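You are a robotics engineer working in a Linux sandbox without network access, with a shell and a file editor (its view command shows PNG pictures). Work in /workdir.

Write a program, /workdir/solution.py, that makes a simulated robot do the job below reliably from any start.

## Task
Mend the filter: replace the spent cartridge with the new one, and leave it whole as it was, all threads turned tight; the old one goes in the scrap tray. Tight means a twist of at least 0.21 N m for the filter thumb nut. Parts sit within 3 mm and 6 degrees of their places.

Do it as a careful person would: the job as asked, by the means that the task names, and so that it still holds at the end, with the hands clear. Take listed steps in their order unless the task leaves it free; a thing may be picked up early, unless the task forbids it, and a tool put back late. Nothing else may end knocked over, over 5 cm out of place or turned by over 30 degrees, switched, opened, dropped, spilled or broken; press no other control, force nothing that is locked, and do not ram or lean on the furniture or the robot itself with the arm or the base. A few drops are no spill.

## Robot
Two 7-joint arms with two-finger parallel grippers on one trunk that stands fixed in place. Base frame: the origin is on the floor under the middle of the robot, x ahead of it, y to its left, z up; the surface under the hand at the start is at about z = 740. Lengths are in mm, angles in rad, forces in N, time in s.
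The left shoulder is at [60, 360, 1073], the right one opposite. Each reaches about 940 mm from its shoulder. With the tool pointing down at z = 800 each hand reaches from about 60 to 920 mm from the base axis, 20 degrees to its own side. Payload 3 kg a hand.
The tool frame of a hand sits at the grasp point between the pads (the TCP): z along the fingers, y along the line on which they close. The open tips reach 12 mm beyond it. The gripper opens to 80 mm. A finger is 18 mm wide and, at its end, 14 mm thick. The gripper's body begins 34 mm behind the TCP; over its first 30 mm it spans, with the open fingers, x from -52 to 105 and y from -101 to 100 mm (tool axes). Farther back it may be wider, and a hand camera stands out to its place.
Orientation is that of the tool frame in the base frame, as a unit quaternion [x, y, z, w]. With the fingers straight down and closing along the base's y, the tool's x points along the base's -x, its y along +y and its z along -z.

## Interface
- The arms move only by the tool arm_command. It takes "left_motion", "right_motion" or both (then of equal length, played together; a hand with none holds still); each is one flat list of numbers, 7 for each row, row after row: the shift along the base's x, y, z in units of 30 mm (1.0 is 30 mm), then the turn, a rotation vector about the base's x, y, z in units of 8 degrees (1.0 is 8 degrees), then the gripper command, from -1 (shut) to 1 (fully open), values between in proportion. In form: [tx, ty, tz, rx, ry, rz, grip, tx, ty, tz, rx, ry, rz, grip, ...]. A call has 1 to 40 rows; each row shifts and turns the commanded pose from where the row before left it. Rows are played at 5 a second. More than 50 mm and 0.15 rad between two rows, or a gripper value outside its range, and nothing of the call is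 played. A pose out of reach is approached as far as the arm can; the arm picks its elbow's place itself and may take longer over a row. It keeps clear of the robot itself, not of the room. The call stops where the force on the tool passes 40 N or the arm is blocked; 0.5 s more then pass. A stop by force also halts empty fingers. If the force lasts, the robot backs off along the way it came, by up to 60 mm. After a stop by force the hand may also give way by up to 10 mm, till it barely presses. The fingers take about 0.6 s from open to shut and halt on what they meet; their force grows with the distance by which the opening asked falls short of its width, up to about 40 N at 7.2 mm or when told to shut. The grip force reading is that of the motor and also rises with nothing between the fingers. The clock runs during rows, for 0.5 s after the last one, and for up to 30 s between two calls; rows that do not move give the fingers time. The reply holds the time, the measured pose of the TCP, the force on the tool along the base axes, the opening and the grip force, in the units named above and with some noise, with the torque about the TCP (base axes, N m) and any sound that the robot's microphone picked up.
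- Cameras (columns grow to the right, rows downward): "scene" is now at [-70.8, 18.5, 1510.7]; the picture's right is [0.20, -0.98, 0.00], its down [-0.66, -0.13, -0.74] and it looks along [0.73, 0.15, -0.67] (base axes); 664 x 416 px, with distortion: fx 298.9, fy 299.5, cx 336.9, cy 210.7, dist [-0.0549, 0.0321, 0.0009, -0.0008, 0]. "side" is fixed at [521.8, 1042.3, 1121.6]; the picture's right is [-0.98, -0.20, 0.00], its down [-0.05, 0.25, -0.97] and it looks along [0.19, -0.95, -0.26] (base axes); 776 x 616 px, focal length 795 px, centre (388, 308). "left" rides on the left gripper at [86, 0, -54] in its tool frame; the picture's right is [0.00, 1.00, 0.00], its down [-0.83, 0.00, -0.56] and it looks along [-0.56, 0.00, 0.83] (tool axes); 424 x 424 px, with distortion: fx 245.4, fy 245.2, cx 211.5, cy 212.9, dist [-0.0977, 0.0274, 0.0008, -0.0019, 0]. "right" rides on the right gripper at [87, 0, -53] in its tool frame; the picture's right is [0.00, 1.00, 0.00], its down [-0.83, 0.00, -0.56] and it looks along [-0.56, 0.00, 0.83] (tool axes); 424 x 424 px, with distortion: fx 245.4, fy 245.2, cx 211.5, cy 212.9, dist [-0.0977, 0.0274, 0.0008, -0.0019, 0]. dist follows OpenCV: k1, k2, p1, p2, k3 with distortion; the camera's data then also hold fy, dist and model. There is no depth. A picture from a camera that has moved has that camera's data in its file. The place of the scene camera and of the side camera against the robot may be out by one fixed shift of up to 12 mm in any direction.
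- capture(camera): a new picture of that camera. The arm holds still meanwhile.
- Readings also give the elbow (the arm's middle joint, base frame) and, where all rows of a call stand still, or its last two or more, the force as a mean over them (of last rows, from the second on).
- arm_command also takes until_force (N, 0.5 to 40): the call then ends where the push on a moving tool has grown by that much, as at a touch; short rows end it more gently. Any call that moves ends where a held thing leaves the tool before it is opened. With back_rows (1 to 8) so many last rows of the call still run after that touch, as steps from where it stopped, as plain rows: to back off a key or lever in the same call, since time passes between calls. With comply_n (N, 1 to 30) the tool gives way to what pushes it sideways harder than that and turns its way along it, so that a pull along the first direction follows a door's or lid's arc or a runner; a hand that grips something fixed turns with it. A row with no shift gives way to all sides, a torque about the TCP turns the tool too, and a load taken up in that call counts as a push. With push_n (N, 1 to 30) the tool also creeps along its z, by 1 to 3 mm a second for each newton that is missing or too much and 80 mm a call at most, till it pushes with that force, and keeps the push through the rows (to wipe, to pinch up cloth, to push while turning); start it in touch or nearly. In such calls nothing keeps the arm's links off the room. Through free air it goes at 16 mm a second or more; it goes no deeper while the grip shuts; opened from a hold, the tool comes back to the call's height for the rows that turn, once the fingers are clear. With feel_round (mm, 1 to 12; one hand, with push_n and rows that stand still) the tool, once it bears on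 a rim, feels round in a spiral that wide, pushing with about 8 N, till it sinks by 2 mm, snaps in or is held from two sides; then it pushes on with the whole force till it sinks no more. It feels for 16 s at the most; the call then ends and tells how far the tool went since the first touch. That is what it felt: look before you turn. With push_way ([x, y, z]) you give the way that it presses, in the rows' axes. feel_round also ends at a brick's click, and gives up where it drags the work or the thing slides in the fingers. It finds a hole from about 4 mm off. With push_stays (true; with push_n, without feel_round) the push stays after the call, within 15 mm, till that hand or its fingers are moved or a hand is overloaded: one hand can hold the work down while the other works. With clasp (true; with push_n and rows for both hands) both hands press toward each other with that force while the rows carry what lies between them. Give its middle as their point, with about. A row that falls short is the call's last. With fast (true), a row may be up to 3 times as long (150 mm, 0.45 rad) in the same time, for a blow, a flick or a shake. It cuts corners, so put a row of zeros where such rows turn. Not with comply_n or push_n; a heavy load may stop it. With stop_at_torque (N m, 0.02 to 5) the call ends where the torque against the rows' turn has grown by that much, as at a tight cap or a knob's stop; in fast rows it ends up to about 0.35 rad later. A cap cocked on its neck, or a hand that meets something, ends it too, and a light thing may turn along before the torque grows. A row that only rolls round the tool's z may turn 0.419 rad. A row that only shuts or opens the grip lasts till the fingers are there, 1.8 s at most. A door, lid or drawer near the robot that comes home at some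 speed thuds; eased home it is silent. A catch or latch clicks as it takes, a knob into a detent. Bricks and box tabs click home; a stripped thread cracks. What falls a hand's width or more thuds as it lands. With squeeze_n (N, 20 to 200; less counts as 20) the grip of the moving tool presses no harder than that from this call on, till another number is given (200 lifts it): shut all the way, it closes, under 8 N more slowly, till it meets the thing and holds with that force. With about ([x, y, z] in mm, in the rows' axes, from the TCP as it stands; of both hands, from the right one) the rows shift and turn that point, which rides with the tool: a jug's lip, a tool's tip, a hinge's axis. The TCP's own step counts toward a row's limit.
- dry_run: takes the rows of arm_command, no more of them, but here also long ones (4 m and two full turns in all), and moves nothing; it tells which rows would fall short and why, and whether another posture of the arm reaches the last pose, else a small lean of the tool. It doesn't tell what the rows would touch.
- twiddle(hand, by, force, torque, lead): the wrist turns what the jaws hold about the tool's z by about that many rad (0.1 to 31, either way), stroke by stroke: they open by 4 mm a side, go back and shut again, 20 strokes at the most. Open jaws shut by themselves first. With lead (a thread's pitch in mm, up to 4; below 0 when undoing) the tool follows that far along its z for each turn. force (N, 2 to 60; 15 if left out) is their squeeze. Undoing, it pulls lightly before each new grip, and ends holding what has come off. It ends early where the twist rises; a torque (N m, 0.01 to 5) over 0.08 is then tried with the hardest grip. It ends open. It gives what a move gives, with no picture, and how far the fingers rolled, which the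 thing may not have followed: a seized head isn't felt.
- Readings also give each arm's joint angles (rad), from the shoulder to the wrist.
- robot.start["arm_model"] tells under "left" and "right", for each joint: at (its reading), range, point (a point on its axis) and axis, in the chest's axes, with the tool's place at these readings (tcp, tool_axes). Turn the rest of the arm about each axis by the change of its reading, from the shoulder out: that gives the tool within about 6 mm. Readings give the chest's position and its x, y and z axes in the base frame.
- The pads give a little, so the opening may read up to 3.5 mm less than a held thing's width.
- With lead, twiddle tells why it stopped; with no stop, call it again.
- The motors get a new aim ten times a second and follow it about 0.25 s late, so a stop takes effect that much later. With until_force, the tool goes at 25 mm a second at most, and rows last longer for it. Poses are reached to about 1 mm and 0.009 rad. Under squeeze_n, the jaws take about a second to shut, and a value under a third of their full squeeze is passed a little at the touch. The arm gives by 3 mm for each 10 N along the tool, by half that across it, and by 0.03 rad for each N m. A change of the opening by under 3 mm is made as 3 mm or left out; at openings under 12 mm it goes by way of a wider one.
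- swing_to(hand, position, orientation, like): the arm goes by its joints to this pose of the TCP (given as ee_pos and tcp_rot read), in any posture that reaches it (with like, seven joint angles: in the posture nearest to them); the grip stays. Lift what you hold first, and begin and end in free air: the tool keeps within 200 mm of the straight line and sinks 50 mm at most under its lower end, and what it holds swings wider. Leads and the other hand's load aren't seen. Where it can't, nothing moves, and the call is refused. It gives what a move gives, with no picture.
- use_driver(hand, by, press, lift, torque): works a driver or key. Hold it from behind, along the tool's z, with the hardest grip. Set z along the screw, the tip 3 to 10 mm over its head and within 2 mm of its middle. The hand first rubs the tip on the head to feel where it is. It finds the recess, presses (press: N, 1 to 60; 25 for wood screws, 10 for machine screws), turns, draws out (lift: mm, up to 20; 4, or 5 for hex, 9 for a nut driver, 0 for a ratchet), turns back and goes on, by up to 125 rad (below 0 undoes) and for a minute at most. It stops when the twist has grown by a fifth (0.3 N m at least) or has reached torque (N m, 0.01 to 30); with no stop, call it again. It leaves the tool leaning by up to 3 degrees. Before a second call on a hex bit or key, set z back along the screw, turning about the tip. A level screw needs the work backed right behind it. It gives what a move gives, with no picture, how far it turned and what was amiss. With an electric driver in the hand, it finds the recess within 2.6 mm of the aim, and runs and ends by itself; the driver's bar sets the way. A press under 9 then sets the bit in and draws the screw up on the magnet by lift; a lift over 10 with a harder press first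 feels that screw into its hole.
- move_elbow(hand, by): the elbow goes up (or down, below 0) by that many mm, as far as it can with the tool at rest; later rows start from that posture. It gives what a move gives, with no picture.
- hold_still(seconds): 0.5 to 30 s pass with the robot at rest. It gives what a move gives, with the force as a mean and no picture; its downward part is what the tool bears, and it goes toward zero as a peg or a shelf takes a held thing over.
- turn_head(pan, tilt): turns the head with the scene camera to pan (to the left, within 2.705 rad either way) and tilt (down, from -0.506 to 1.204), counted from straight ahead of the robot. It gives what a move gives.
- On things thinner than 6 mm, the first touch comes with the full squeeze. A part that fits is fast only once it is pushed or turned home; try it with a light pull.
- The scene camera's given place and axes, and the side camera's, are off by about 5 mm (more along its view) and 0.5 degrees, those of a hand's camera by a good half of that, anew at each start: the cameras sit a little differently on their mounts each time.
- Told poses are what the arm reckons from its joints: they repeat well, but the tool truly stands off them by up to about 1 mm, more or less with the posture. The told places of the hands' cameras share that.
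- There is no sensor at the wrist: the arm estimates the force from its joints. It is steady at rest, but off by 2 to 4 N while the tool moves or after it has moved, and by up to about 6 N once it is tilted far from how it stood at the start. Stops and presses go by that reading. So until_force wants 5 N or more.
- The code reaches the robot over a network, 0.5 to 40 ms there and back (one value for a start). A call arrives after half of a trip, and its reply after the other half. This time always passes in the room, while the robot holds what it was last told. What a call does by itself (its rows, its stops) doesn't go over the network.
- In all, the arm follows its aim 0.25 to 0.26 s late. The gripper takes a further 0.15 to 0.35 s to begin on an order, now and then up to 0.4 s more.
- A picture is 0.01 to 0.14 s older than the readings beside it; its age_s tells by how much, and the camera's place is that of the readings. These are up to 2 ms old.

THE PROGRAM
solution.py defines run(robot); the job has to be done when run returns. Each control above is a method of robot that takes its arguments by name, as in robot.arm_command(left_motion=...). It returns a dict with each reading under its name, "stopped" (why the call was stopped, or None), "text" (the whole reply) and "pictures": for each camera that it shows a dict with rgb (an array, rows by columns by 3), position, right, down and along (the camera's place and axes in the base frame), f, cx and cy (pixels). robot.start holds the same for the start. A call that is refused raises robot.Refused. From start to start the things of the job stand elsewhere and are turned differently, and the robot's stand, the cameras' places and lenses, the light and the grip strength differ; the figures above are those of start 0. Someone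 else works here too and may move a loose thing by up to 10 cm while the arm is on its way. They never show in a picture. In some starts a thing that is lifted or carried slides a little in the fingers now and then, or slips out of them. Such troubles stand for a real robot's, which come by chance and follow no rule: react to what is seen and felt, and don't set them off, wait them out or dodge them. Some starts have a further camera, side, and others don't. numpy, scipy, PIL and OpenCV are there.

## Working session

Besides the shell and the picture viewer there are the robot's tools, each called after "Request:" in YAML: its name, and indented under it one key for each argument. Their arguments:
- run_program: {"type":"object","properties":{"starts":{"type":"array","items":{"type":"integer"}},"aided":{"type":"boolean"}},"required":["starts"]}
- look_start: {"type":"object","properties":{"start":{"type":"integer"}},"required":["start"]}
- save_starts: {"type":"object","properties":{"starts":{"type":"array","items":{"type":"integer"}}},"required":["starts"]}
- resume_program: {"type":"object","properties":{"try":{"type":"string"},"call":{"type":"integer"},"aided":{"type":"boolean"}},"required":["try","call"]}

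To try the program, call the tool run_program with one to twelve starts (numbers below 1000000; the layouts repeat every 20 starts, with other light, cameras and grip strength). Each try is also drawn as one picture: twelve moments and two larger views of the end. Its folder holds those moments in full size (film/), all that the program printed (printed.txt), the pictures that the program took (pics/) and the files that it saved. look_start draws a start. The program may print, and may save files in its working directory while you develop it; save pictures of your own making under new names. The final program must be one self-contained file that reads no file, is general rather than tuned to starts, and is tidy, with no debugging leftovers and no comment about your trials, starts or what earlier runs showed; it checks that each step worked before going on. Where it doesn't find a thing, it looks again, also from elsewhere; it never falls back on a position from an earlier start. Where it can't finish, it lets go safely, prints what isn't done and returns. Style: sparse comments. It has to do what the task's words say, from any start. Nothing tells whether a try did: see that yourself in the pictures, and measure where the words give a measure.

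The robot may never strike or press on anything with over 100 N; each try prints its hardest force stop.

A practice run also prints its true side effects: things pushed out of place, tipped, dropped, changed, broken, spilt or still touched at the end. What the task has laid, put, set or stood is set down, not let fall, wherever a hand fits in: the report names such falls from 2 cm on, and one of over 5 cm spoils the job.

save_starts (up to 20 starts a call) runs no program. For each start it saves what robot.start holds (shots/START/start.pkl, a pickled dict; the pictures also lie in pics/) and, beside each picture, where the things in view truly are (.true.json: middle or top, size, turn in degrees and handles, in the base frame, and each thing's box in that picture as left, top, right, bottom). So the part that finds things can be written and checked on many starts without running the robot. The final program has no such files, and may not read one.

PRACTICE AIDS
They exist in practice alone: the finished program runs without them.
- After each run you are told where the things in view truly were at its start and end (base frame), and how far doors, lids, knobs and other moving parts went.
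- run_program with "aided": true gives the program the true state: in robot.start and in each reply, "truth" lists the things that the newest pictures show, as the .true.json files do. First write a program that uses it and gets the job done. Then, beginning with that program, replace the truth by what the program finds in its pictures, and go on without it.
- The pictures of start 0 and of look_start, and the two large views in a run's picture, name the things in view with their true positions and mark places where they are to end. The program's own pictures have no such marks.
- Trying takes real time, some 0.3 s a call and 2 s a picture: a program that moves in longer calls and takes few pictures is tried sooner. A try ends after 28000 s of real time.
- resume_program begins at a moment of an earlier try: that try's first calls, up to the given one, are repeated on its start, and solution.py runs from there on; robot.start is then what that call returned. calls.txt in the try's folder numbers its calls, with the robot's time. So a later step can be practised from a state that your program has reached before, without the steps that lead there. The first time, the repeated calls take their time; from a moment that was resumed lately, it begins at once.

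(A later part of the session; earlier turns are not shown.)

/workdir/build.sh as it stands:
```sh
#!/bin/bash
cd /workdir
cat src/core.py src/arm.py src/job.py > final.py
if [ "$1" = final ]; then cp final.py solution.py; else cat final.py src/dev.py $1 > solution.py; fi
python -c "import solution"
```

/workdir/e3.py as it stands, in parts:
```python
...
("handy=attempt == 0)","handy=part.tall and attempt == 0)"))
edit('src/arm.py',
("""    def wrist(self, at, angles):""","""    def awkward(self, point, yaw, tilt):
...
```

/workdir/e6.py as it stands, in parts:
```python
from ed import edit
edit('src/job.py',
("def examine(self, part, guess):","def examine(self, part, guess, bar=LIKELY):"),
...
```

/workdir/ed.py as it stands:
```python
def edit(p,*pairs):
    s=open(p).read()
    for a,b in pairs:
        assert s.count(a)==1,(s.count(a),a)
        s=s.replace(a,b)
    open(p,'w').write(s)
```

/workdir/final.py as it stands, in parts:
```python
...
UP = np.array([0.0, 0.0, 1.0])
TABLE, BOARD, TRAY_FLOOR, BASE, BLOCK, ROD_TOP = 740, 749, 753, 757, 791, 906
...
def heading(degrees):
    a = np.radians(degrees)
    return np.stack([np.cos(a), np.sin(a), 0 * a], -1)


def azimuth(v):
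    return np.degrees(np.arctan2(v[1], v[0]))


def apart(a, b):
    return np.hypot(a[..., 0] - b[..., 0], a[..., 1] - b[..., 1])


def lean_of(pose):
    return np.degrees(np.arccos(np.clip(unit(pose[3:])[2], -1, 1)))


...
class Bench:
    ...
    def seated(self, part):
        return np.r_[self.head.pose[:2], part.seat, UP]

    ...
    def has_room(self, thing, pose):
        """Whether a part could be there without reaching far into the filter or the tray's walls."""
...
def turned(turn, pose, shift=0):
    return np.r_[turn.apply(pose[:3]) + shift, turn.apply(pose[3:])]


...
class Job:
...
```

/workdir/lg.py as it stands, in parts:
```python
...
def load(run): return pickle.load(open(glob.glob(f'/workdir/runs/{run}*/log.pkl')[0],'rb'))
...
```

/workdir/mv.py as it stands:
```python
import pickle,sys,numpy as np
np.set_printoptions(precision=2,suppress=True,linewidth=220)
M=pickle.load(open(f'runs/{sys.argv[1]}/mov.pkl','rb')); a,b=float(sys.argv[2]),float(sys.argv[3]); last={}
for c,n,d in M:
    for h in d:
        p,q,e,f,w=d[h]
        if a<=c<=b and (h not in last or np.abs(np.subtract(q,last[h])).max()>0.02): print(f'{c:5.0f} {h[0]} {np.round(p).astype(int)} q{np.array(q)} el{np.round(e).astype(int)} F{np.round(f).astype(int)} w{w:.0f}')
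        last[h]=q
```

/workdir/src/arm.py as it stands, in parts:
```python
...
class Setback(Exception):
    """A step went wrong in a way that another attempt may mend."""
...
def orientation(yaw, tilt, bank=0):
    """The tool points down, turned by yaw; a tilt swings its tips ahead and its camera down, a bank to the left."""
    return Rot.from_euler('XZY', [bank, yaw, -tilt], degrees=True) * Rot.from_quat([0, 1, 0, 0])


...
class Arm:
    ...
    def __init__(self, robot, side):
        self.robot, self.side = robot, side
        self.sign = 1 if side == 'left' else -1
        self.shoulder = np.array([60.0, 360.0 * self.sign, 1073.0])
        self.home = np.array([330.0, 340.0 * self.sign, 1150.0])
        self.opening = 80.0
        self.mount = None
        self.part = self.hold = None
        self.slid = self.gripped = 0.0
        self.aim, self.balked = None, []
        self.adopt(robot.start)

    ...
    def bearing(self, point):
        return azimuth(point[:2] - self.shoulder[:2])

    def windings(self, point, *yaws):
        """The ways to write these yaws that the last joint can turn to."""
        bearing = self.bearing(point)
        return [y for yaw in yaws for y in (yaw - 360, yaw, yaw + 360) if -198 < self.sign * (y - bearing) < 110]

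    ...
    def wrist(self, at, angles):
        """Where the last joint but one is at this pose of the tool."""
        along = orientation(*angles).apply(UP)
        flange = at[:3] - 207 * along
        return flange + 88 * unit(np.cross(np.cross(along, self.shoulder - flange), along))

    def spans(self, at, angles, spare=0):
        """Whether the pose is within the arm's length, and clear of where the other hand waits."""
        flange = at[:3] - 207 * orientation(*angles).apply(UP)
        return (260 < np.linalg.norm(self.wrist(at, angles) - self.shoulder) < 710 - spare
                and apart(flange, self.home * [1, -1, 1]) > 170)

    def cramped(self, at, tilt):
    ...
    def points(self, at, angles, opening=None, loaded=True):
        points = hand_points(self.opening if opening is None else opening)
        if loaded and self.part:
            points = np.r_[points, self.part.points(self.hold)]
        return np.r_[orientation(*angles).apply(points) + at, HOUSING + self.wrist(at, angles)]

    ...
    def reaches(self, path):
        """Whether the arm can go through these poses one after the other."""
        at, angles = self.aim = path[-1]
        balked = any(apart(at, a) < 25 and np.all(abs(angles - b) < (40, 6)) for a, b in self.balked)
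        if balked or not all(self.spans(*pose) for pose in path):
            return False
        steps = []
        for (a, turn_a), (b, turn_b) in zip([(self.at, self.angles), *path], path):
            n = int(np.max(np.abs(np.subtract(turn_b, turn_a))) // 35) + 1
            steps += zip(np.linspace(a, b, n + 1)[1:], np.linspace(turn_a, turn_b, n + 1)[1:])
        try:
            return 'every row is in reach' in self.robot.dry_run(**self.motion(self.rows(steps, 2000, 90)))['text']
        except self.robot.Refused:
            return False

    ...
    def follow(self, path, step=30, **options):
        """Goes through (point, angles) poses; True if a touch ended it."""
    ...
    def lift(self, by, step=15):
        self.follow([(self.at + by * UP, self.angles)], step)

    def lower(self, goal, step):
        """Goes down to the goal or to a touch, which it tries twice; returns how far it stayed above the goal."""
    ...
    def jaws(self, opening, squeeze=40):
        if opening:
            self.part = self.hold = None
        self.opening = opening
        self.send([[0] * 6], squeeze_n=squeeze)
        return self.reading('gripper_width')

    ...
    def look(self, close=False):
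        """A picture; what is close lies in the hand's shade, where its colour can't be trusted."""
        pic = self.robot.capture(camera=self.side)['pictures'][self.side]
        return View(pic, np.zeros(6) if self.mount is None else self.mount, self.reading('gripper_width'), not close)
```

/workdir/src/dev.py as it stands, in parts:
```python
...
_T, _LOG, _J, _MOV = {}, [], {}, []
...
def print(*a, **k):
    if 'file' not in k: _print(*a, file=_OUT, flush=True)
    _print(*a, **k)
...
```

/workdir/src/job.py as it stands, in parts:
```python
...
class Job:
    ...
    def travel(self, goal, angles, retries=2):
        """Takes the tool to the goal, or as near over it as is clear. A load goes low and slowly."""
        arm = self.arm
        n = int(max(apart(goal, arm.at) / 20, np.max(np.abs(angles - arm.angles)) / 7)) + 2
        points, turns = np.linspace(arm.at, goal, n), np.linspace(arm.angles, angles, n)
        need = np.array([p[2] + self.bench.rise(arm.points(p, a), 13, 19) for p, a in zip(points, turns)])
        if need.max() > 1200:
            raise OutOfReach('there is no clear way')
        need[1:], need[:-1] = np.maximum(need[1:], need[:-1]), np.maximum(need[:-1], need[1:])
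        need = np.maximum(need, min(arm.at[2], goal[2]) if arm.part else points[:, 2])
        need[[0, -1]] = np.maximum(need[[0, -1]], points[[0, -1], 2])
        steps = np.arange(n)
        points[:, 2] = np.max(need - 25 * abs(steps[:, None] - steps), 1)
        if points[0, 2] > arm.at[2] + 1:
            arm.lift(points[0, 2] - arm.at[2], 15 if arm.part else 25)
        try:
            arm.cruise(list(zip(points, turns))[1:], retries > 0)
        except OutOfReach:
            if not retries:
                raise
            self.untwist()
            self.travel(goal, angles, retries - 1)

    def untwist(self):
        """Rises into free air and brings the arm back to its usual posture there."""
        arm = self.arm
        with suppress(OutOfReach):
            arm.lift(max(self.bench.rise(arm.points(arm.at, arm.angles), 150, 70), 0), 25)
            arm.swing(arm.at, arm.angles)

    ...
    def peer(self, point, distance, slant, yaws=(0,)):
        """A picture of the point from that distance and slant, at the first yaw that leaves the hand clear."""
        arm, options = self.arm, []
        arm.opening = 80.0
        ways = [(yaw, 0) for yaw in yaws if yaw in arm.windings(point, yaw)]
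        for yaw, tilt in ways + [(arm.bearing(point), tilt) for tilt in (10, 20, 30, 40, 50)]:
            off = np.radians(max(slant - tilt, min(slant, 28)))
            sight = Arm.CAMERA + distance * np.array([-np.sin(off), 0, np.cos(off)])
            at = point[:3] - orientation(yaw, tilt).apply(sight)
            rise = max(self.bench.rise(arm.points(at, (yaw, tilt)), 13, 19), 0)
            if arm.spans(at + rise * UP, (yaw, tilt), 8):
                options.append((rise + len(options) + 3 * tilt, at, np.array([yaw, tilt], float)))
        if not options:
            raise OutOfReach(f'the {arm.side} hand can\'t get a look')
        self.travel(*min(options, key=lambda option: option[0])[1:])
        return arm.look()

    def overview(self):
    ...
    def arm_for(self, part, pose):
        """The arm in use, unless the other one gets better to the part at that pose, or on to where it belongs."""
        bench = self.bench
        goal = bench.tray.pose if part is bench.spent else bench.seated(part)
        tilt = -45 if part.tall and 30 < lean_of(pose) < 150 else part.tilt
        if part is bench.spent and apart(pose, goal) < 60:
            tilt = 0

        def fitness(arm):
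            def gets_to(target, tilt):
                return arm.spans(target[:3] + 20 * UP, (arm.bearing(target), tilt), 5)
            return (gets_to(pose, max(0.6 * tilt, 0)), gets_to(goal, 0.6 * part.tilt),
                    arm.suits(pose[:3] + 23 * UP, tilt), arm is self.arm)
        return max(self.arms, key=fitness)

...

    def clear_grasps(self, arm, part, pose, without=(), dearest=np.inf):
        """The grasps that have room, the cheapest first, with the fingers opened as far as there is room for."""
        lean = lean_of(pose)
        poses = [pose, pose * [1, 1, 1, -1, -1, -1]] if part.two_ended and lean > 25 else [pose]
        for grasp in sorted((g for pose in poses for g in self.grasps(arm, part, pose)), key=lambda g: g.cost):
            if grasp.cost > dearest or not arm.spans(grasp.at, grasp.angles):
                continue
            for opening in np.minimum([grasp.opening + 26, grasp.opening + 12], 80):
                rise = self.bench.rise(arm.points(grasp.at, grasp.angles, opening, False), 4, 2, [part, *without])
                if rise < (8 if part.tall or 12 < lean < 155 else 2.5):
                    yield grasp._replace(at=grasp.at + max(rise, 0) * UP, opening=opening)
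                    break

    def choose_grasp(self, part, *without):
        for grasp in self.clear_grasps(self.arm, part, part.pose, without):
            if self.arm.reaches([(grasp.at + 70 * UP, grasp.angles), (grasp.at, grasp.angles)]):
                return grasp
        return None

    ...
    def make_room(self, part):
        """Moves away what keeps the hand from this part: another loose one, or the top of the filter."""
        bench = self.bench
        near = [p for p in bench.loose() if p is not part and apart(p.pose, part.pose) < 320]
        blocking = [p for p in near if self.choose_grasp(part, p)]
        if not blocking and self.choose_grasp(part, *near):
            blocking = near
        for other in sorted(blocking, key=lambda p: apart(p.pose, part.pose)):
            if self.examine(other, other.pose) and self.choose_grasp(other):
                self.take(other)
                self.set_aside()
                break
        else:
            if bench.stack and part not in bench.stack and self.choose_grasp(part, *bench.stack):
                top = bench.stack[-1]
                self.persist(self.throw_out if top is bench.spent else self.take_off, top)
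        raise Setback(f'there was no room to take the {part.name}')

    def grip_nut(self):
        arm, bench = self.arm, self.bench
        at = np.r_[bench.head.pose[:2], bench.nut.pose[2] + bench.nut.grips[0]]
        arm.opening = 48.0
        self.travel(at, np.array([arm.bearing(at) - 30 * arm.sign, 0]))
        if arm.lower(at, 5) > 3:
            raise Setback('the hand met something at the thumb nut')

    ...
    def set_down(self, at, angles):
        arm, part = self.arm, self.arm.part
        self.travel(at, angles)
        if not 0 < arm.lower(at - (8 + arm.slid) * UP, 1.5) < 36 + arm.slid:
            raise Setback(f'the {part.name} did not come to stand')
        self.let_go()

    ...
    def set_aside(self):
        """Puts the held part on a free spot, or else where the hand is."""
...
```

View /workdir/runs/037_start16/film.png

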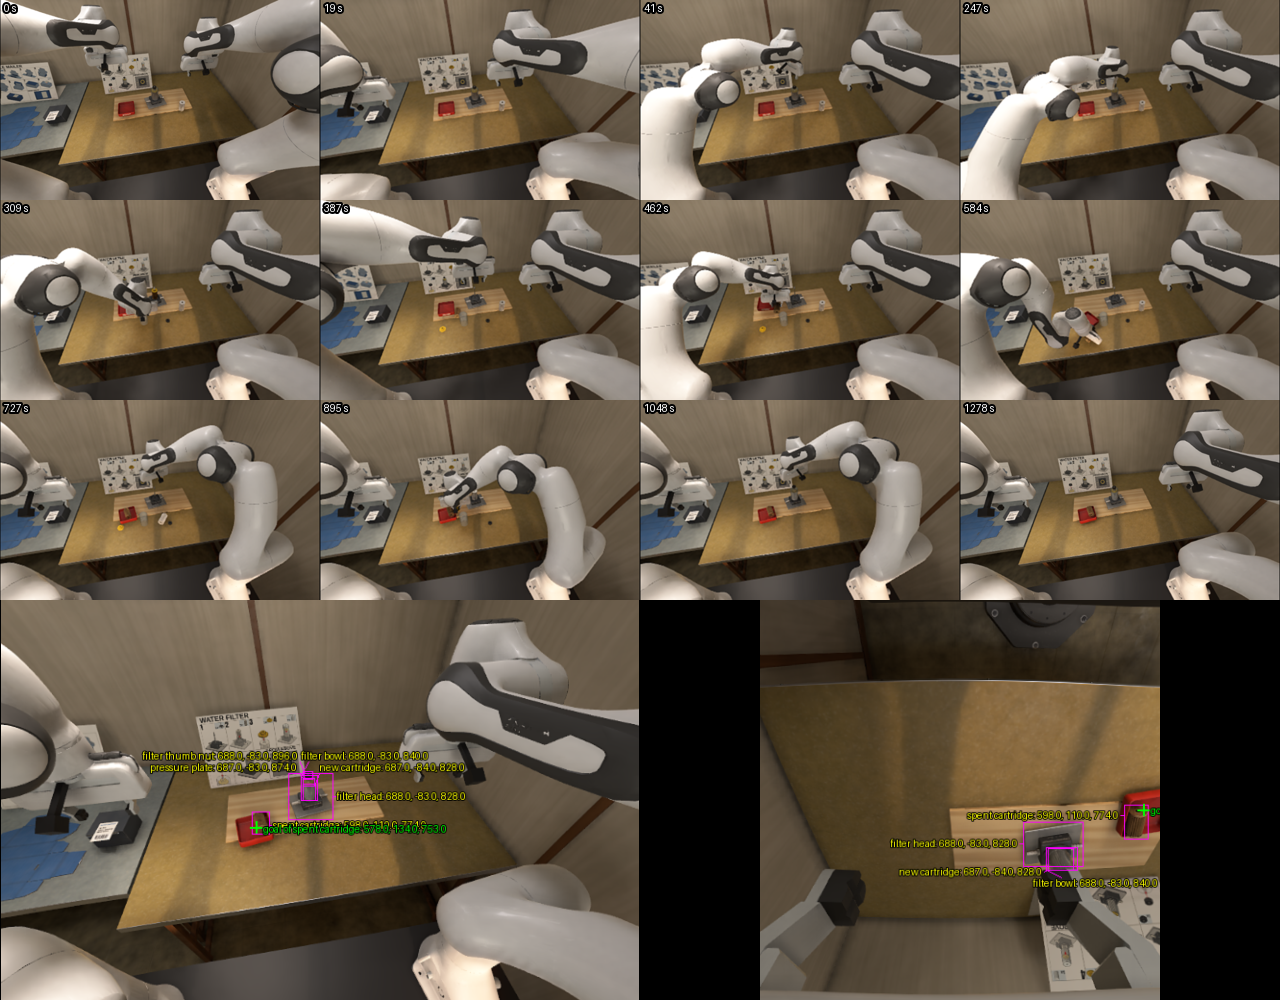

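```bash
cd /workdir && cat lg.py; python - <<'E'
import pickle, numpy as np
L=pickle.load(open('runs/037_start16/log.pkl','rb'))
last=None
for i,l in enumerate(L[:68]):
    t=l['all'].get('scrap tray'); e=l['poses']['scrap tray']
    seen=any(x['name']=='scrap tray' for x in (l['truth'] or []))
    s=f"{np.round(t['centre'][:2]) if t else None} {t and t.get('turn')} est {None if e is None else np.round(e[:2])}"
    if s!=last: print(i,round(l['clock']),l['tag'],seen,s)
    last=s
E
python mv.py 037_start0 515 531 | cut -c1-200 | tail -8; sed -n 520,583p src/core.py
```

```text
import pickle, glob, cv2, numpy as np, sys
def load(run): return pickle.load(open(glob.glob(f'/workdir/runs/{run}*/log.pkl')[0],'rb'))
def sheet(ims,cols,sc=1.0,out='/workdir/v/m.png',names=None):
    L=[]
    for k,im in enumerate(ims):
        if im.dtype!=np.uint8: im=np.clip(im,0,255).astype(np.uint8)
        if im.ndim==2: im=np.dstack([im]*3)
        im=cv2.resize(im,None,fx=sc,fy=sc,interpolation=cv2.INTER_AREA if sc<1 else cv2.INTER_CUBIC).copy()
        if names: cv2.putText(im,names[k],(3,12),0,0.4,(0,255,255),1)
        L.append(im)
    h=max(i.shape[0] for i in L); w=max(i.shape[1] for i in L)
    W=np.zeros((h*((len(L)+cols-1)//cols),w*min(cols,len(L)),3),np.uint8)
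    for k,i in enumerate(L): W[k//cols*h:k//cols*h+i.shape[0],k%cols*w:k%cols*w+i.shape[1]]=i
    cv2.imwrite(out,W[...,::-1])
0 8 scene first_looks False [639. 140.] None est None
2 27 calibrate use True [639. 140.] None est [639. 133.]
23 378 examine_rod:spent cartridge locate:spent cartridge True [639. 142.] None est [639. 133.]
27 393 examine:spent cartridge comb:spent cartridge True [639. 142.] None est [639. 139.]
41 465 scrap throw_out:spent cartridge True [702. 218.] None est [639. 139.]
43 493 examine:spent cartridge comb:spent cartridge True [702. 218.] None est [703. 215.]
47 510 scrap throw_out:spent cartridge True [760. 294.] None est [703. 215.]
48 547 overview lookouts True [509. 132.] None est [703. 215.]
52 570 overview lookouts True [513. 133.] None est [703. 215.]
56 584 confirm:spent cartridge take:spent cartridge True [512. 132.] None est [703. 215.]
57 596 scrap throw_out:spent cartridge True [575. 130.] None est [703. 215.]
59 629 examine:spent cartridge comb:spent cartridge True [575. 130.] None est [578. 129.]
  519 r [637 113 983] q[ 0.55  0.64  0.19  1.42 -0.18  0.96  0.31] el[ 268 -215 1279] F[ 0  1 -2] w80
  520 r [558 112 999] q[ 0.6   0.45  0.2   1.67 -0.15  0.96  0.52] el[ 224 -228 1323] F[3 1 2] w80
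  522 r [ 480  110 1017] q[ 0.65  0.28  0.22  1.86 -0.11  0.97  0.73] el[ 181 -246 1354] F[2 0 2] w80
  523 r [ 402  108 1034] q[ 0.7   0.13  0.25  2.   -0.04  1.    0.94] el[ 139 -267 1376] F[ 1  1 -1] w80
  524 r [ 383  107 1038] q[ 0.71  0.09  0.27  2.04 -0.04  1.01  0.99] el[ 129 -273 1380] F[1 0 1] w80
  527 r [ 373   30 1058] q[ 0.66 -0.13  0.23  2.25  0.04  1.01  0.87] el[  79 -322 1397] F[3 1 1] w80
  528 r [ 364  -48 1077] q[ 0.63 -0.35  0.16  2.42  0.07  1.06  0.74] el[  27 -368 1398] F[0 2 0] w80
  530 r [ 356 -127 1097] q[ 0.61 -0.56  0.05  2.55  0.03  1.15  0.64] el[ -22 -412 1385] F[ 2  2 -1] w80
        return low and gaps(part.pose[None], [inside])[0, 0] <= 0

    def unexplained(self, view, thing):
        known = [t for t in (self.head, self.tray, *self.loose()) if t.pose is not None and t is not thing]
        return view.less(known) if thing in self.parts else view

    def search(self, thing, view, near=None, radius=150):
        """The best matches of a thing at rest in a picture, two for each way in which it can lie."""
        view = self.unexplained(view, thing)
        middle = np.r_[near[:2], TABLE + 25] if near is not None else view.eye + view.axes[2] * (
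            view.eye[2] - TABLE) / max(-view.axes[2, 2], 0.5)
        size = thing.size * view.focal[0] / np.linalg.norm(view.eye - middle)
        blur = min((1.2, 2, 3, 4.5, 6), key=lambda b: abs(b - 0.2 * size))
        piece = thing.shape[0]
        stands_out = np.max([view.shade(mix, round(size / 2.5, 1)) - view.shade(mix, round(min(2.5 * size, 70)))
                             for mix in piece.mixes], 0)
        stride = int(np.ceil(1.2 * blur))
        likely = (stands_out > 0.25 * piece.contrast) | (thing is self.board)
        if thing.brown:
            likely &= view.brown(size / 2.5)
        pixels = stride * np.argwhere((view.free & likely)[::stride, ::stride])
        if not len(pixels):
            return []
        rays = view.rays(pixels[np.argsort(-stands_out[tuple(pixels.T)])][:, ::-1].astype(float))
        rays = rays[rays[:, 2] < -0.2]
        levels, rays = np.tile(thing.levels, len(rays)), np.repeat(rays, len(thing.levels), 0)
        matches = []
        for height, ways in thing.stances:
            points = view.eye + rays * ((levels + height - view.eye[2]) / rays[:, 2])[:, None]
            floor = self.floor(points)
            valid = floor == levels if thing in self.parts else (floor > 0) & (floor <= BLOCK)
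            if near is not None:
                valid &= apart(points, near) < radius
            points = points[valid][:60000 // len(ways)]
            if not len(points):
                continue
            poses = np.c_[np.repeat(points, len(ways), 0), np.tile(ways, (len(points), 1))]
            scores = agreement(thing.shape, view, poses, blur)
            for _ in range(2):
                pose = poses[scores.argmax()]
                matches.append(refine(thing, [view], pose, thing.spread(pose), (2 * blur + 2, blur + 3, 4, 3, 2.5)))
                scores[apart(poses, pose) < 0.7 * thing.size] = -1
        return sorted((m for m in matches if self.has_room(thing, m.pose)), key=lambda m: -m.score)

    def track(self, thing, view, tolerance):
        """Checks a thing against a picture and follows it if it has moved. False if it isn't seen there."""
        match = refine(thing, [self.unexplained(view, thing)], thing.pose, thing.spread(thing.pose))
        if match.score < SURE:
            moved = best(self.search(thing, view, thing.pose))
            if moved.score > max(LIKELY, match.score + 0.12):
                match = moved
        if match.score < LIKELY:
            return False
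        if apart(match.pose, thing.pose) > tolerance or abs(match.pose[3:] @ thing.pose[3:]) < 0.99:
            if thing is self.head:
                self.put_head(match.pose)
            else:
                thing.pose = match.pose
        return True

    def refresh(self, view):
        for thing in (self.head, self.tray, *self.loose()):
            if view.share(thing) > 0.7:
                self.track(thing, view, 4)
```

```bash
cd /workdir && sed -n 1,60p src/core.py && sed -n 330,520p src/core.py
```

```text
"""Changes the cartridge of a water filter.

The thumb nut, the bowl and the pressure plate come off and are set aside, the spent cartridge goes
into the scrap tray, and the filter is built up again around the new one. Things are found by fitting
their outlines to the pictures. A pose is six numbers: a point and a direction. Units: mm and degrees.
"""
import copy
from collections import namedtuple
from contextlib import suppress
from itertools import product

import cv2
import numpy as np
from scipy.spatial.transform import Rotation as Rot

UP = np.array([0.0, 0.0, 1.0])
TABLE, BOARD, TRAY_FLOOR, BASE, BLOCK, ROD_TOP = 740, 749, 753, 757, 791, 906


def unit(v):
    return v / np.maximum(np.linalg.norm(v, axis=-1, keepdims=True), 1e-9)


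def heading(degrees):
    a = np.radians(degrees)
    return np.stack([np.cos(a), np.sin(a), 0 * a], -1)


def azimuth(v):
    return np.degrees(np.arctan2(v[1], v[0]))


def apart(a, b):
    return np.hypot(a[..., 0] - b[..., 0], a[..., 1] - b[..., 1])


def lean_of(pose):
    return np.degrees(np.arccos(np.clip(unit(pose[3:])[2], -1, 1)))


def rings(pose, profile):
    """Points on circles (radius, height) round the axis of a pose."""
    across = unit(np.cross(pose[3:], [0.3, 0.9, 0.1]))
    ring = heading(np.arange(0, 360, 30.0))[:, :2] @ [across, np.cross(pose[3:], across)]
    return np.concatenate([pose[:3] + z * pose[3:] + r * ring for r, z in profile])


# ---------------------------------------------------------------- pictures and outlines

def colour(light=0.0, blue=0.0, red=0.0):
    """Weights of the log colour channels; steps in such a mix don't depend on exposure or cast."""
    return tuple(light / 3 + blue * np.array([-0.6, -0.4, 1.0]) + red * np.array([1.0, -1.0, 0.0]))


GREY = colour(light=1)
Edges = namedtuple('Edges', 'pixel normal length outer')


class View:
    """A picture with its camera; a hand's own fingers and palm are masked out.
def best(matches):
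    return max(matches, key=lambda m: m.score, default=Match(0.0, None))


# ---------------------------------------------------------------- the things of the job

class Fixture:
    """A box-like thing that stands level at a known height."""

    brown = False

    def __init__(self, name, shape, level, size, period, step):
        self.name, self.shape, self.levels, self.size = name, shape, [level], size
        self.stances = [(0, heading(np.arange(0, period, step)))]
        self.pose = None

    def spread(self, pose):
        return [10, 10, 0, 0.1, 0.1, 0]


class Part:
    """A turned part. `grips` is the TCP's height over its centre with the tool upright and at 45 degrees."""

    levels = [TABLE, BOARD, TRAY_FLOOR, BASE, BLOCK]
    brown = False

    def __init__(self, name, shape, radius, height, seat, width, grips, tilt, leans):
        self.name, self.shape, self.size, self.radius, self.height = name, shape, radius, radius, height
        self.width, self.grips, self.tilt = width, grips, tilt
        self.profile = np.array(shape[0].profile, float)
        self.profile[:, 0] *= radius / self.profile[:, 0].max()
        self.seat = seat + height / 2
        self.tall, self.two_ended = height > 2 * radius, 180 not in leans
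        self.stances = []
        for lean in leans:
            ways = heading(np.arange(0, 180 if self.two_ended else 360, 15.0) if 0 < lean < 180 else np.zeros(1))
            self.stances.append((self.rest(lean), ways * np.sin(np.radians(lean)) + UP * np.cos(np.radians(lean))))
        self.pose = None

    def obstacle(self):
        lean = lean_of(self.pose)
        top = self.pose[2] + self.rest(180 - lean)
        if not 10 < lean < 170:
            return column(self.pose, top, self.radius)
        length = self.height * np.sin(np.radians(lean)) + 2 * self.radius * abs(self.pose[5])
        return column(self.pose, top, 0, length, 2 * self.radius, unit(self.pose[3:5]))

    def handicap(self, pose):
        """What a flat part's score loses when its boss is up, since the boss's rims show only faintly."""
        taper = self.profile[1, 0] - self.profile[-2, 0]
        return 0 if self.tall else 0.012 * max(taper * pose[5], 0)

    def points(self, pose):
        return rings(pose, [*self.profile, self.profile[1] * [0.6, 1]])

    def rest(self, lean):
        """Height of the centre over the lowest point."""
        return np.max(self.profile @ [np.sin(np.radians(lean)), -np.cos(np.radians(lean))])

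    def spread(self, pose):
        turn = 0.3 * (abs(pose[5]) < 0.99)
        return [10, 10, 0, turn, turn, 0]


def make_things():
    blue = colour(blue=1)
    tube = [(5.5, -37.5), (20.8, -37.5), (20.8, 37.5), (5.5, 37.5)]
    board = Fixture('board', [Slab(600, 250, 0, 9, 0, [colour(light=0.7, blue=1)], 0.15)], TABLE, 55, 180, 4)
    head = Fixture('filter head', [Slab(150, 130, 8, 8.5, 0, [blue], 0.12),
                                   Slab(79, 79, 12.5, 41, 6, [colour(light=-1)], 0.25)], BOARD, 65, 180, 7.5)
    tray = Fixture('scrap tray', [Slab(120, 120, 0, 30, 10, [colour(red=1)], 0.25)], BOARD, 60, 90, 10)
    knob = Turned([(4, -8), (8, -8), (8, -5.5), (14.1, -2), (14.1, 7.6), (4, 7.6)],
                  [colour(light=-0.7, blue=0.6)], 0.25)
    glass = Turned([(5, -48.5), (27.2, -48.5), (27.2, 44), (24.5, 48.5), (5, 48.5)], [blue], 0.06, False, 2, 1.8)
    hole = Turned([(0, 47.9), (5, 47.9), (5, 48.1), (0, 48.1)], [colour(blue=-1)], 0.05, False)
    disc = Turned([(4.5, -8), (22.1, -8), (22.1, -3), (12, -3), (12, 8), (4.5, 8)], [colour(blue=-1)], 0.25)
    brown = Turned(tube, [colour(light=-0.3, red=2), colour(red=-0.5), colour(light=0.7), colour(light=-0.7)], 0.12)
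    white = Turned(tube, [blue, colour(light=0.3)], 0.12)
    nut = Part('thumb nut', [knob], radius=14.3, height=16, seat=888, width=28.5,
               grips=(6.5, 9.5), tilt=0, leans=(0, 45, 90, 180))
    bowl = Part('bowl', [glass, hole, hole], radius=29, height=97, seat=BLOCK, width=58,
                grips=(36.5, 29.5), tilt=0, leans=(0, 90, 180))
    plate = Part('pressure plate', [disc], radius=22, height=16, seat=866, width=24,
                 grips=(12, 15), tilt=0, leans=(0, 90, 135, 180))
    spent, new = (Part(name, [shape], radius=21, height=75, seat=BLOCK, width=42,
                       grips=(23.5, 23.5), tilt=45, leans=(0, 90))
                  for name, shape in (('spent cartridge', brown), ('new cartridge', white)))
    spent.brown = True
    return board, head, tray, nut, bowl, plate, spent, new


def column(at, top, radius=0.0, length=0.0, width=0.0, way=(1.0, 0.0)):
    """An obstacle: a rounded rectangle that reaches up to `top`."""
    return [at[0], at[1], way[0], way[1], length / 2, width / 2, radius, top]


def gaps(points, columns):
    x, y, c, s, length, width, radius, _ = np.asarray(columns, float).T
    dx, dy = points[:, :1] - x, points[:, 1:2] - y
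    return np.hypot(np.maximum(abs(dx * c + dy * s) - length, 0), np.maximum(abs(dy * c - dx * s) - width, 0)) - radius


class Bench:
    """What is known of where everything is."""

    def __init__(self):
        self.board, self.head, self.tray, *self.parts = make_things()
        self.nut, self.bowl, self.plate, self.spent, self.new = self.parts
        self.stack = [self.spent, self.plate, self.bowl, self.nut]

    def loose(self):
        return [part for part in self.parts if part.pose is not None and part not in self.stack]

    def under(self, part):
        """What lies under this part in the mended filter."""
        order = [self.new, self.plate, self.bowl, self.nut]
        return order[:order.index(part)] if part in order else []

    def seated(self, part):
        return np.r_[self.head.pose[:2], part.seat, UP]

    def put_head(self, pose):
        for part in self.stack:
            if part.pose is None:
                part.pose = np.r_[pose[:2], part.seat, UP]
            else:
                part.pose[:2] += pose[:2] - self.head.pose[:2]
        self.head.pose = pose

    def place(self, back, left, z=TABLE):
        """A point given from the board's middle: away from the robot, and to its left."""
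        along = self.board.pose[3:] * np.sign(self.board.pose[4])
        return np.r_[self.board.pose[:2], z] + back * np.cross(along, UP) + left * along

    def surfaces(self):
        """Table, board, filter head, tray floor, and the leaflet's stand behind the board."""
        if self.board.pose is None:
            return [column((600, 0), TABLE, length=800, width=1200)]
        way, head = self.board.pose[3:], self.head.pose
        found = [column(self.place(0, -55), TABLE, 0, 1170, 800, way), column(self.board.pose, BOARD, 0, 600, 250, way),
                 column(head, BASE, 0, 150, 130, head[3:]), column(head, BLOCK, 0, 80, 80, head[3:]),
                 column(self.place(270, 245), BLOCK + 1, 0, 630, 240, way)]
        if self.tray.pose is not None:
            found.append(column(self.tray.pose, TRAY_FLOOR, 0, 116, 116, self.tray.pose[3:]))
        return found

    def obstacles(self, without=()):
        """What the hands must keep clear of: also a wall on the right, clutter on the left and the leaning leaflet."""
        found = self.surfaces() + [column((0, 0), TABLE, 3000)]
        if self.board.pose is not None:
            way, head = self.board.pose[3:], self.head.pose
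            found += [column(head, 783, 0, 152, 16, head[3:]), column(head, 797, 37), column(head, ROD_TOP, 4),
                      column(self.place(100, 900), 1010, 0, 520, 800, way),
                      column(self.place(0, -760), 2000, 0, 200, 2000, way)]
            found += [column(self.place(270 + (z - TABLE) * 0.53, 245), z + 28, 0, 630, 240, way)
                      for z in range(BLOCK, 1000, 28)]
        if self.tray.pose is not None:
            for out in heading(azimuth(self.tray.pose[3:]) + np.arange(0, 360, 90)):
                found.append(column(self.tray.pose[:3] + 58.5 * out, BOARD + 30, 0, 3, 120, out))
        return np.array(found + [p.obstacle() for p in self.parts if p.pose is not None and p not in without])

    def floor(self, points):
        columns = np.array(self.surfaces())
        return np.max(np.where(gaps(np.atleast_2d(points), columns) <= 0, columns[:, -1], 0), 1)

    def rise(self, points, beside, above, without=()):
        """How far these points have to go up to be clear of everything; below 0 if they have room to spare."""
        columns = self.obstacles(without)
        return np.max(np.where(gaps(points, columns) < beside, columns[:, -1] + above - points[:, 2:], -1000))

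    def propped(self, part, pose):
        """Whether a part could stay in this odd pose: something has to hold it up, and it can't sink in."""
        points, columns = part.points(pose), self.obstacles([part])
        lowest = self.floor(points).min()
        near = columns[np.any(gaps(points, columns) < 4, 0), -1]
        return near.max() > lowest > 0 and points[:, 2].min() > lowest - 3

    def has_room(self, thing, pose):
        """Whether a part could be there without reaching far into the filter or the tray's walls."""
        if thing not in self.parts or self.board.pose is None:
            return True
        thick = min(thing.radius, thing.height / 2)
        core = pose[:3] + np.outer([-1, 0, 1], pose[3:]) * (thing.height / 2 - thick)
        columns = self.obstacles([thing, *self.loose()])
        beside, above = np.maximum(gaps(core, columns), 0), np.maximum(core[:, 2:] - columns[:, -1], 0)
        return np.hypot(beside, above).min() > 0.4 * thick

    def in_tray(self, part):
        inside = column(self.tray.pose, 0, 0, 90, 90, self.tray.pose[3:])
        low = part.pose[2] - part.rest(lean_of(part.pose)) < TRAY_FLOOR + 6
        return low and gaps(part.pose[None], [inside])[0, 0] <= 0
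```

```bash
cd /workdir && python - <<'E'
from ed import edit
edit('src/arm.py',
("""        self.aim, self.balked = None, []
""","""        self.aim, self.balked, self.unfit = None, [], set()
"""),
("""    def windings(self, point, *yaws):""","""    def arc(self, goal, n):
        \"\"\"Points from here to the goal that keep their distance from the shoulder.\"\"\"
        ends = [(apart(point, self.shoulder), self.bearing(point), point[2]) for point in (self.at, goal)]
        radii, bearings, heights = np.linspace(*ends, n).T
        return self.shoulder * [1, 1, 0] + radii[:, None] * heading(bearings) + heights[:, None] * UP

    def windings(self, point, *yaws):"""),
("""        \"\"\"Whether the pose is within the arm's length, and clear of where the other hand waits.\"\"\"
        flange = at[:3] - 207 * orientation(*angles).apply(UP)
        return (260 < np.linalg.norm(self.wrist(at, angles) - self.shoulder) < 710 - spare
                and apart(flange, self.home * [1, -1, 1]) > 170)
""","""        \"\"\"Whether the pose is within the arm's length, clear of where the other hand waits, and has not failed.\"\"\"
        flange = at[:3] - 207 * orientation(*angles).apply(UP)
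        return (260 < np.linalg.norm(self.wrist(at, angles) - self.shoulder) < 710 - spare
                and apart(flange, self.home * [1, -1, 1]) > 170
                and not any(apart(at, a) < 25 and np.all(abs(angles - b) < (40, 6)) for a, b in self.balked))
"""),
("""        at, angles = self.aim = path[-1]
        balked = any(apart(at, a) < 25 and np.all(abs(angles - b) < (40, 6)) for a, b in self.balked)
        if balked or not all(self.spans(*pose) for pose in path):
""","""        self.aim = path[-1]
        if not all(self.spans(*pose) for pose in path):
"""))
edit('src/job.py',
("points, turns = np.linspace(arm.at, goal, n), np.linspace(arm.angles, angles, n)","points, turns = arm.arc(goal, n), np.linspace(arm.angles, angles, n)"),
("""        with suppress(OutOfReach):
            self.travel(self.arm.home, np.zeros(2))""","""        with suppress(OutOfReach, Blocked):
            self.travel(self.arm.home, np.zeros(2))"""),
("""        self.travel(*min(options, key=lambda option: option[0])[1:])
        return arm.look()
""","""        arm.aim = min(options, key=lambda option: option[0])[1:]
        self.travel(*arm.aim)
        return arm.look()
"""),
("""        goal = bench.tray.pose if part is bench.spent else bench.seated(part)
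        tilt =""","""        goal = bench.tray.pose if part is bench.spent else np.r_[bench.head.pose[:2], ROD_TOP + part.height]
        tilt ="""),
("""            return (gets_to(pose, max(0.6 * tilt, 0)), gets_to(goal, 0.6 * part.tilt),
""","""            return (gets_to(pose, max(0.6 * tilt, 0)), part not in arm.unfit, gets_to(goal, 0.6 * part.tilt),
"""),
("""    def clear_grasps(self, arm, part, pose, without=(), dearest=np.inf):""",
"""    def clear_grasps(self, arm, part, pose, without=(), dearest=np.inf, shallow=False):"""),
("""        for grasp in sorted((g for pose in poses""","""        play = 12 + 0.6 * part.radius if shallow else 8 if part.tall or 12 < lean < 155 else 2.5
        for grasp in sorted((g for pose in poses"""),
("""                rise = self.bench.rise(arm.points(grasp.at, grasp.angles, opening, False), 4, 2, [part, *without])
                if rise < (8 if part.tall or 12 < lean < 155 else 2.5):
""","""                swept = np.concatenate([arm.points(grasp.at, grasp.angles, w, False) for w in (opening, grasp.width)])
                rise = self.bench.rise(swept, 4, 2, [part, *without])
                if rise < play:
"""),
("""    def choose_grasp(self, part, *without):
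        for grasp in self.clear_grasps(self.arm, part, part.pose, without):""",
"""    def choose_grasp(self, part, *without, shallow=False):
        for grasp in self.clear_grasps(self.arm, part, part.pose, without, shallow=shallow):"""),
("""        else:
            if bench.stack and part not in bench.stack and self.choose_grasp(part, *bench.stack):
""","""        else:
            if part not in bench.stack and not self.roll_clear(part) and self.choose_grasp(part, *bench.stack):
"""),
("""    def grip_nut(self):""","""    def roll_clear(self, part):
        \"\"\"Rolls a lying part away from a low wall, between fingers that just reach over that; False if it can't.\"\"\"
        arm, pose = self.arm, part.pose
        grasp = self.choose_grasp(part, shallow=True) if part.tall and 80 < lean_of(pose) < 100 else None
        for side in (90, -90) if grasp else ():
            shift = (part.radius + 9) * heading(azimuth(pose[3:]) + side)
            rolled = pose + np.r_[shift, 0, 0, 0]
            if self.bench.has_room(part, rolled) and any(self.clear_grasps(arm, part, rolled)):
                arm.opening = grasp.opening
                self.travel(grasp.at + 45 * UP, grasp.angles)
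                if arm.lower(grasp.at, 5) < 3:
                    arm.jaws(part.width + 2)
                    arm.follow([(grasp.at + shift, grasp.angles)], 3, until_force=7)
                arm.lift(45)
                return True
        return False

    def grip_nut(self):"""),
("""        if not 0 < arm.lower(at - (8 + arm.slid) * UP, 1.5) < 36 + arm.slid:""",
"""        if not 0 < arm.lower(at - (16 + arm.slid) * UP, 1.5) < 44 + arm.slid:"""),
("""        else:
            self.set_aside()
            raise Setback(f'the {arm.side} hand can\\'t bring""","""        else:
            arm.unfit.add(part)
            self.set_aside()
            raise Setback(f'the {arm.side} hand can\\'t bring"""))
E
grep -n "bench.stack and part not in\|roll_clear(part)" -A3 src/job.py | head; cat t39.py | head -60
```

```text
476:            if part not in bench.stack and not self.roll_clear(part) and self.choose_grasp(part, *bench.stack):
477-                top = bench.stack[-1]
478-                self.persist(self.throw_out if top is bench.spent else self.take_off, top)
479-        raise Setback(f'there was no room to take the {part.name}')
from t38 import *
for k in range(20):
    j=scene(k); b=j.bench; s=f'{k:2d} '
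    for p in (b.nut,b.bowl,b.plate): r=pick(j,p); s+=drop(j,j.free_spots(p),TABLE)+' '
    s+='| spent '+pick(j,b.spent,b.tray.pose)+drop(j,[b.tray.pose[:3]],TRAY_FLOOR)
    s+=' | new '+pick(j,b.new,b.seated(b.new))
    arm=j.arm
    for yaw in sorted(np.arange(-90, 91, 15.0), key=lambda y: j.arm.awkward(b.head.pose, y, 45)):
        low=j.over_rod((yaw,45),791); r=b.rise(arm.points(low,(yaw,45),62,False),2,0)
        if r<3 and arm.spans(low,(yaw,45)): s+=f' fit {yaw:.0f} {r:.0f}'; break
    arm.part=None; b.new.pose=b.seated(b.new); b.stack=[b.new]
    for p in (b.plate,b.bowl,b.nut): s+=' '+pick(j,p); j.arm.part=None
    print(s)
```

```bash
cd /workdir && python - <<'E'
from ed import edit
edit('src/job.py',
("""            if part not in bench.stack and not self.roll_clear(part) and self.choose_grasp(part, *bench.stack):
""","""            hemmed_in = part not in bench.stack and not self.roll_clear(part)
            if hemmed_in and bench.stack and self.choose_grasp(part, *bench.stack):
"""),
("part not in arm.unfit, gets_to(goal, 0.6 * part.tilt),","gets_to(goal, 0.6 * part.tilt), part not in arm.unfit,"),
("""        \"\"\"Moves away what keeps the hand from this part: another loose one, or the top of the filter.\"\"\"""",
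"""        \"\"\"Moves away what keeps the hand from this part, a loose one or the top of the filter, or rolls it clear.\"\"\""""))
E
cat > wall.py <<'E'
_scrap = Job.scrap
def _lay(self):
    if _J.get('laid'): return _scrap(self)
    _J['laid'] = True
    arm, b, part = self.arm, self.bench, self.arm.part
    t = _T['scrap tray']['centre']; out = b.tray.pose[3:]
    outs = heading(azimuth(out) + np.arange(0, 360, 90)); out = outs[np.argmax(outs[:, 1] * _SIDE[0])]
    spot = np.r_[t[:2], 0] + _SIDE[1] * out
    angles = np.array([azimuth(out) - 90 * _SIDE[0], -45.0])
    pose = turned(orientation(*angles), arm.hold)
    at = np.r_[spot[:2], BOARD + 21] - pose[:3]
    self.travel(at + 60 * UP, angles); arm.follow([(at + 25 * UP, angles)], 5); arm.lower(at - 8 * UP, 1.5); arm.jaws(50)
    arm.lift(60)
    at = np.r_[spot[:2], BOARD + 45]; angles[1] = 0
    arm.follow([(at + 40 * UP, angles), (at, angles)], 10); arm.jaws(44)
    arm.follow([(at + (_SIDE[2] - _SIDE[1]) * out, angles)], 2); arm.lift(60)
    raise Setback('LAID at the wall')
Job.scrap = _lay
_SIDE = (1, 101, 77)
E
./build.sh wall.py; awk 'length>120' final.py; timeout 500 python t39.py | cut -c1-230
```

```text
 0 [524, 35] [509, 199] [431, 57] | spent l[-15, 45][639, 322][0, 35] | new l[-30, 45] fit -15 -0 l[0, 0] l[0, 0] l[0, 0]
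 1 [410, -2] [473, 146] [379, -91] | spent l[-15, 45][614, 239][0, 35] | new l[-15, 45] fit -15 -5 l[0, 0] l[0, 0] l[0, 0]
 2 [445, -71] [448, 123] [443, -161] | spent l[-15, 45][590, 231][0, 35] | new l[-30, 45] fit -15 -7 l[0, 0] l[0, 0] l[0, 0]
 3 [436, 70] [395, -137] [471, 173] | spent l[-15, 45][644, 245][0, 35] | new l[-30, 45] fit -15 -7 l[0, 0] l[0, 0] l[0, 0]
 4 [433, 112] [475, -110] [429, 202] | spent l[-15, 45][595, 292][0, 35] | new l[-30, 45] fit -15 -7 l[0, 0] l[0, 0] l[0, 0]
 5 [544, 142] [472, -118] [520, 50] | spent l[-15, 45][675, 261][0, 35] | new l[-15, 45] fit -15 -7 l[0, 0] l[0, 0] l[0, 0]
 6 [468, -113] [501, 51] [474, 216] | spent l[-15, 45][643, 174][-15, 35] | new l[-30, 45] fit -15 -6 l[0, 0] l[0, 0] l[0, 0]
 7 [440, 97] [412, -171] [401, 10] | spent l[-15, 45][619, 174][-15, 35] | new l[-30, 45] fit -15 -7 l[0, 0] l[0, 0] l[0, 0]
 8 [498, -65] [478, 130] [410, -15] | spent l[-15, 45][653, 232][0, 35] | new l[-30, 45] fit -15 -5 l[0, 0] l[0, 0] l[0, 0]
 9 [461, 38] [418, 185] [374, 1] | spent r[15, 45][591, 160][15, 35] | new r[-6, -45] fit 15 1 r[0, 0] r[0, 0] r[0, 0]
10 [474, -72] [470, 95] [464, 248] | spent l[-15, 45][664, 237][0, 35] | new l[-30, 45] fit -15 -4 l[0, 0] l[0, 0] l[0, 0]
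11 [526, 122] [546, -147] [523, 33] | spent l[-15, 45][700, 257][0, 35] | new l[-15, 45] fit -15 -7 l[0, 0] l[0, 0] l[0, 0]
12 [459, 14] [361, -145] [434, 105] | spent l[-30, 45][607, 117][-15, 35] | new l[-30, 45] fit -30 -7 l[0, 0] l[0, 0] l[0, 0]
13 [558, -13] [564, 150] [469, 19] | spent l[-15, 45][708, 286][0, 35] | new l[-30, 45] fit -15 -7 l[0, 0] l[0, 0] l[0, 0]
14 [465, -162] [435, 92] [405, -72] | spent l[-15, 45][604, 203][-15, 35] | new l[-30, 45] fit -15 -7 l[0, 0] l[0, 0] l[0, 0]
15 [456, -104] [430, 75] [455, -194] | spent l[-15, 45][602, 153][-15, 35] | new l[-30, 45] fit -15 -7 l[0, 0] l[0, 0] l[0, 0]
16 [484, -143] [505, 22] [467, 186] | spent l[-30, 45][639, 140][-15, 35] | new l[-30, 45] fit -30 -0 l[0, 0] l[0, 0] l[0, 0]
17 [406, 63] [503, 193] [401, -26] | spent l[-15, 45][649, 311][0, 35] | new l[-15, 45] fit -15 0 l[0, 0] l[0, 0] l[0, 0]
18 [470, -111] [453, 52] [450, -204] | spent l[-15, 45][581, 176][-15, 35] | new l[-30, 45] fit -15 -7 l[0, 0] l[0, 0] l[0, 0]
19 [469, 56] [482, -137] [432, 144] | spent l[-15, 45][596, 236][0, 35] | new l[-15, 45] fit -15 -7 l[0, 0] l[0, 0] l[0, 0]
```

Request:
run_program:
  starts: [4,18]
  aided: true

```text
start 4: the program ran to its end; ended at 952 s after 364 calls; force stops 0; side effects: none; picture: runs/038_start4/film.png
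truly, at the start (base frame, mm): filter head middle [640.0, 125.0, 828.0], turned -76.0 degrees; new cartridge middle [645.0, -73.0, 786.0], turned 135.0 degrees; pressure plate middle [640.0, 125.0, 874.0], turned -76.0 degrees; filter bowl middle [640.0, 125.0, 840.0], turned -76.0 degrees; filter thumb nut middle [640.0, 125.0, 896.0], turned -76.0 degrees; spent cartridge middle [640.0, 125.0, 828.0], turned -76.0 degrees; scrap top [595.0, 292.0, 753.0], turned -87.0 degrees; scrap tray middle [595.0, 292.0, 764.0], turned -87.0 degrees; filter parts board middle [645.0, 94.0, 744.0], turned -87.0 degrees
truly, at the end (base frame, mm): filter head middle [639.0, 124.0, 828.0], turned -76.0 degrees; new cartridge middle [640.0, 124.0, 828.0], turned 150.0 degrees; pressure plate middle [640.0, 124.0, 874.0], turned -75.0 degrees; filter bowl middle [641.0, 124.0, 840.0], turned -76.0 degrees; filter thumb nut middle [639.0, 124.0, 896.0], turned 112.0 degrees; spent cartridge middle [576.0, 287.0, 790.0], turned -62.0 degrees; scrap top [593.0, 286.0, 753.0], turned -89.0 degrees
truly, parts that move: mailer right inner wall turns from 90 (shut) to 0 (open) degrees: -0 at the start, -0 to -0 on the way, -0 at the end; mailer right wall top turns from 90 (shut) to 0 (open) degrees: -0 at the start, -0 to -0 on the way, -0 at the end; mailer right outer wall turns from 90 (shut) to 0 (open) degrees: -0 at the start, -0 to -0 on the way, -0 at the end; mailer right back ear turns from 90 (shut) to 0 (open) degrees: 0 at the start, 0 to 0 on the way, 0 at the end
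Setback: LAID at the wall
The filter has its new cartridge and is tight; the spent one is in the scrap tray.
cpu 51 pics 90

start 18: the program ran to its end; ended at 1275 s after 649 calls; force stops 0; side effects: none; picture: runs/038_start18/film.png
truly, at the start (base frame, mm): filter head middle [653.0, 4.0, 828.0], turned -88.0 degrees; new cartridge middle [599.0, -251.0, 786.0], turned 34.0 degrees; pressure plate middle [653.0, 4.0, 874.0], turned -88.0 degrees; filter bowl middle [653.0, 4.0, 840.0], turned -88.0 degrees; filter thumb nut middle [653.0, 4.0, 896.0], turned -88.0 degrees; spent cartridge middle [653.0, 4.0, 828.0], turned -88.0 degrees; scrap top [581.0, 176.0, 753.0], turned -84.0 degrees; filter parts board middle [642.0, -18.0, 744.0], turned -84.0 degrees; scrap tray middle [581.0, 176.0, 764.0], turned -84.0 degrees
truly, at the end (base frame, mm): filter head middle [653.0, 4.0, 828.0], turned -88.0 degrees; new cartridge middle [599.0, -251.0, 786.0], turned 34.0 degrees; pressure plate middle [378.0, -94.0, 748.0], turned -89.0 degrees; filter bowl middle [456.0, 49.0, 789.0], turned -88.0 degrees; filter thumb nut middle [471.0, -115.0, 748.0], turned 31.0 degrees; spent cartridge middle [549.0, 604.0, 760.0], turned 91.0 degrees; scrap top [580.0, 168.0, 753.0], turned -87.0 degrees
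Setback: the thumb nut slipped out
Setback: LAID at the wall
Setback: the fingers missed the spent cartridge
Setback: the spent cartridge has moved
Setback: the fingers missed the spent cartridge
Setback: the fingers missed the spent cartridge
Setback: the fingers missed the spent cartridge
Setback: the fingers missed the spent cartridge
Setback: the fingers missed the spent cartridge
Setback: the fingers missed the spent cartridge
Setback: the fingers missed the spent cartridge
Stopped, because the spent cartridge was not found. Not done: put the spent cartridge in the scrap tray; fit the new cartridge; fit the pressure plate; fit the bowl; screw the thumb nut tight; see that the spent cartridge is still in the tray
cpu 199 pics 156
```

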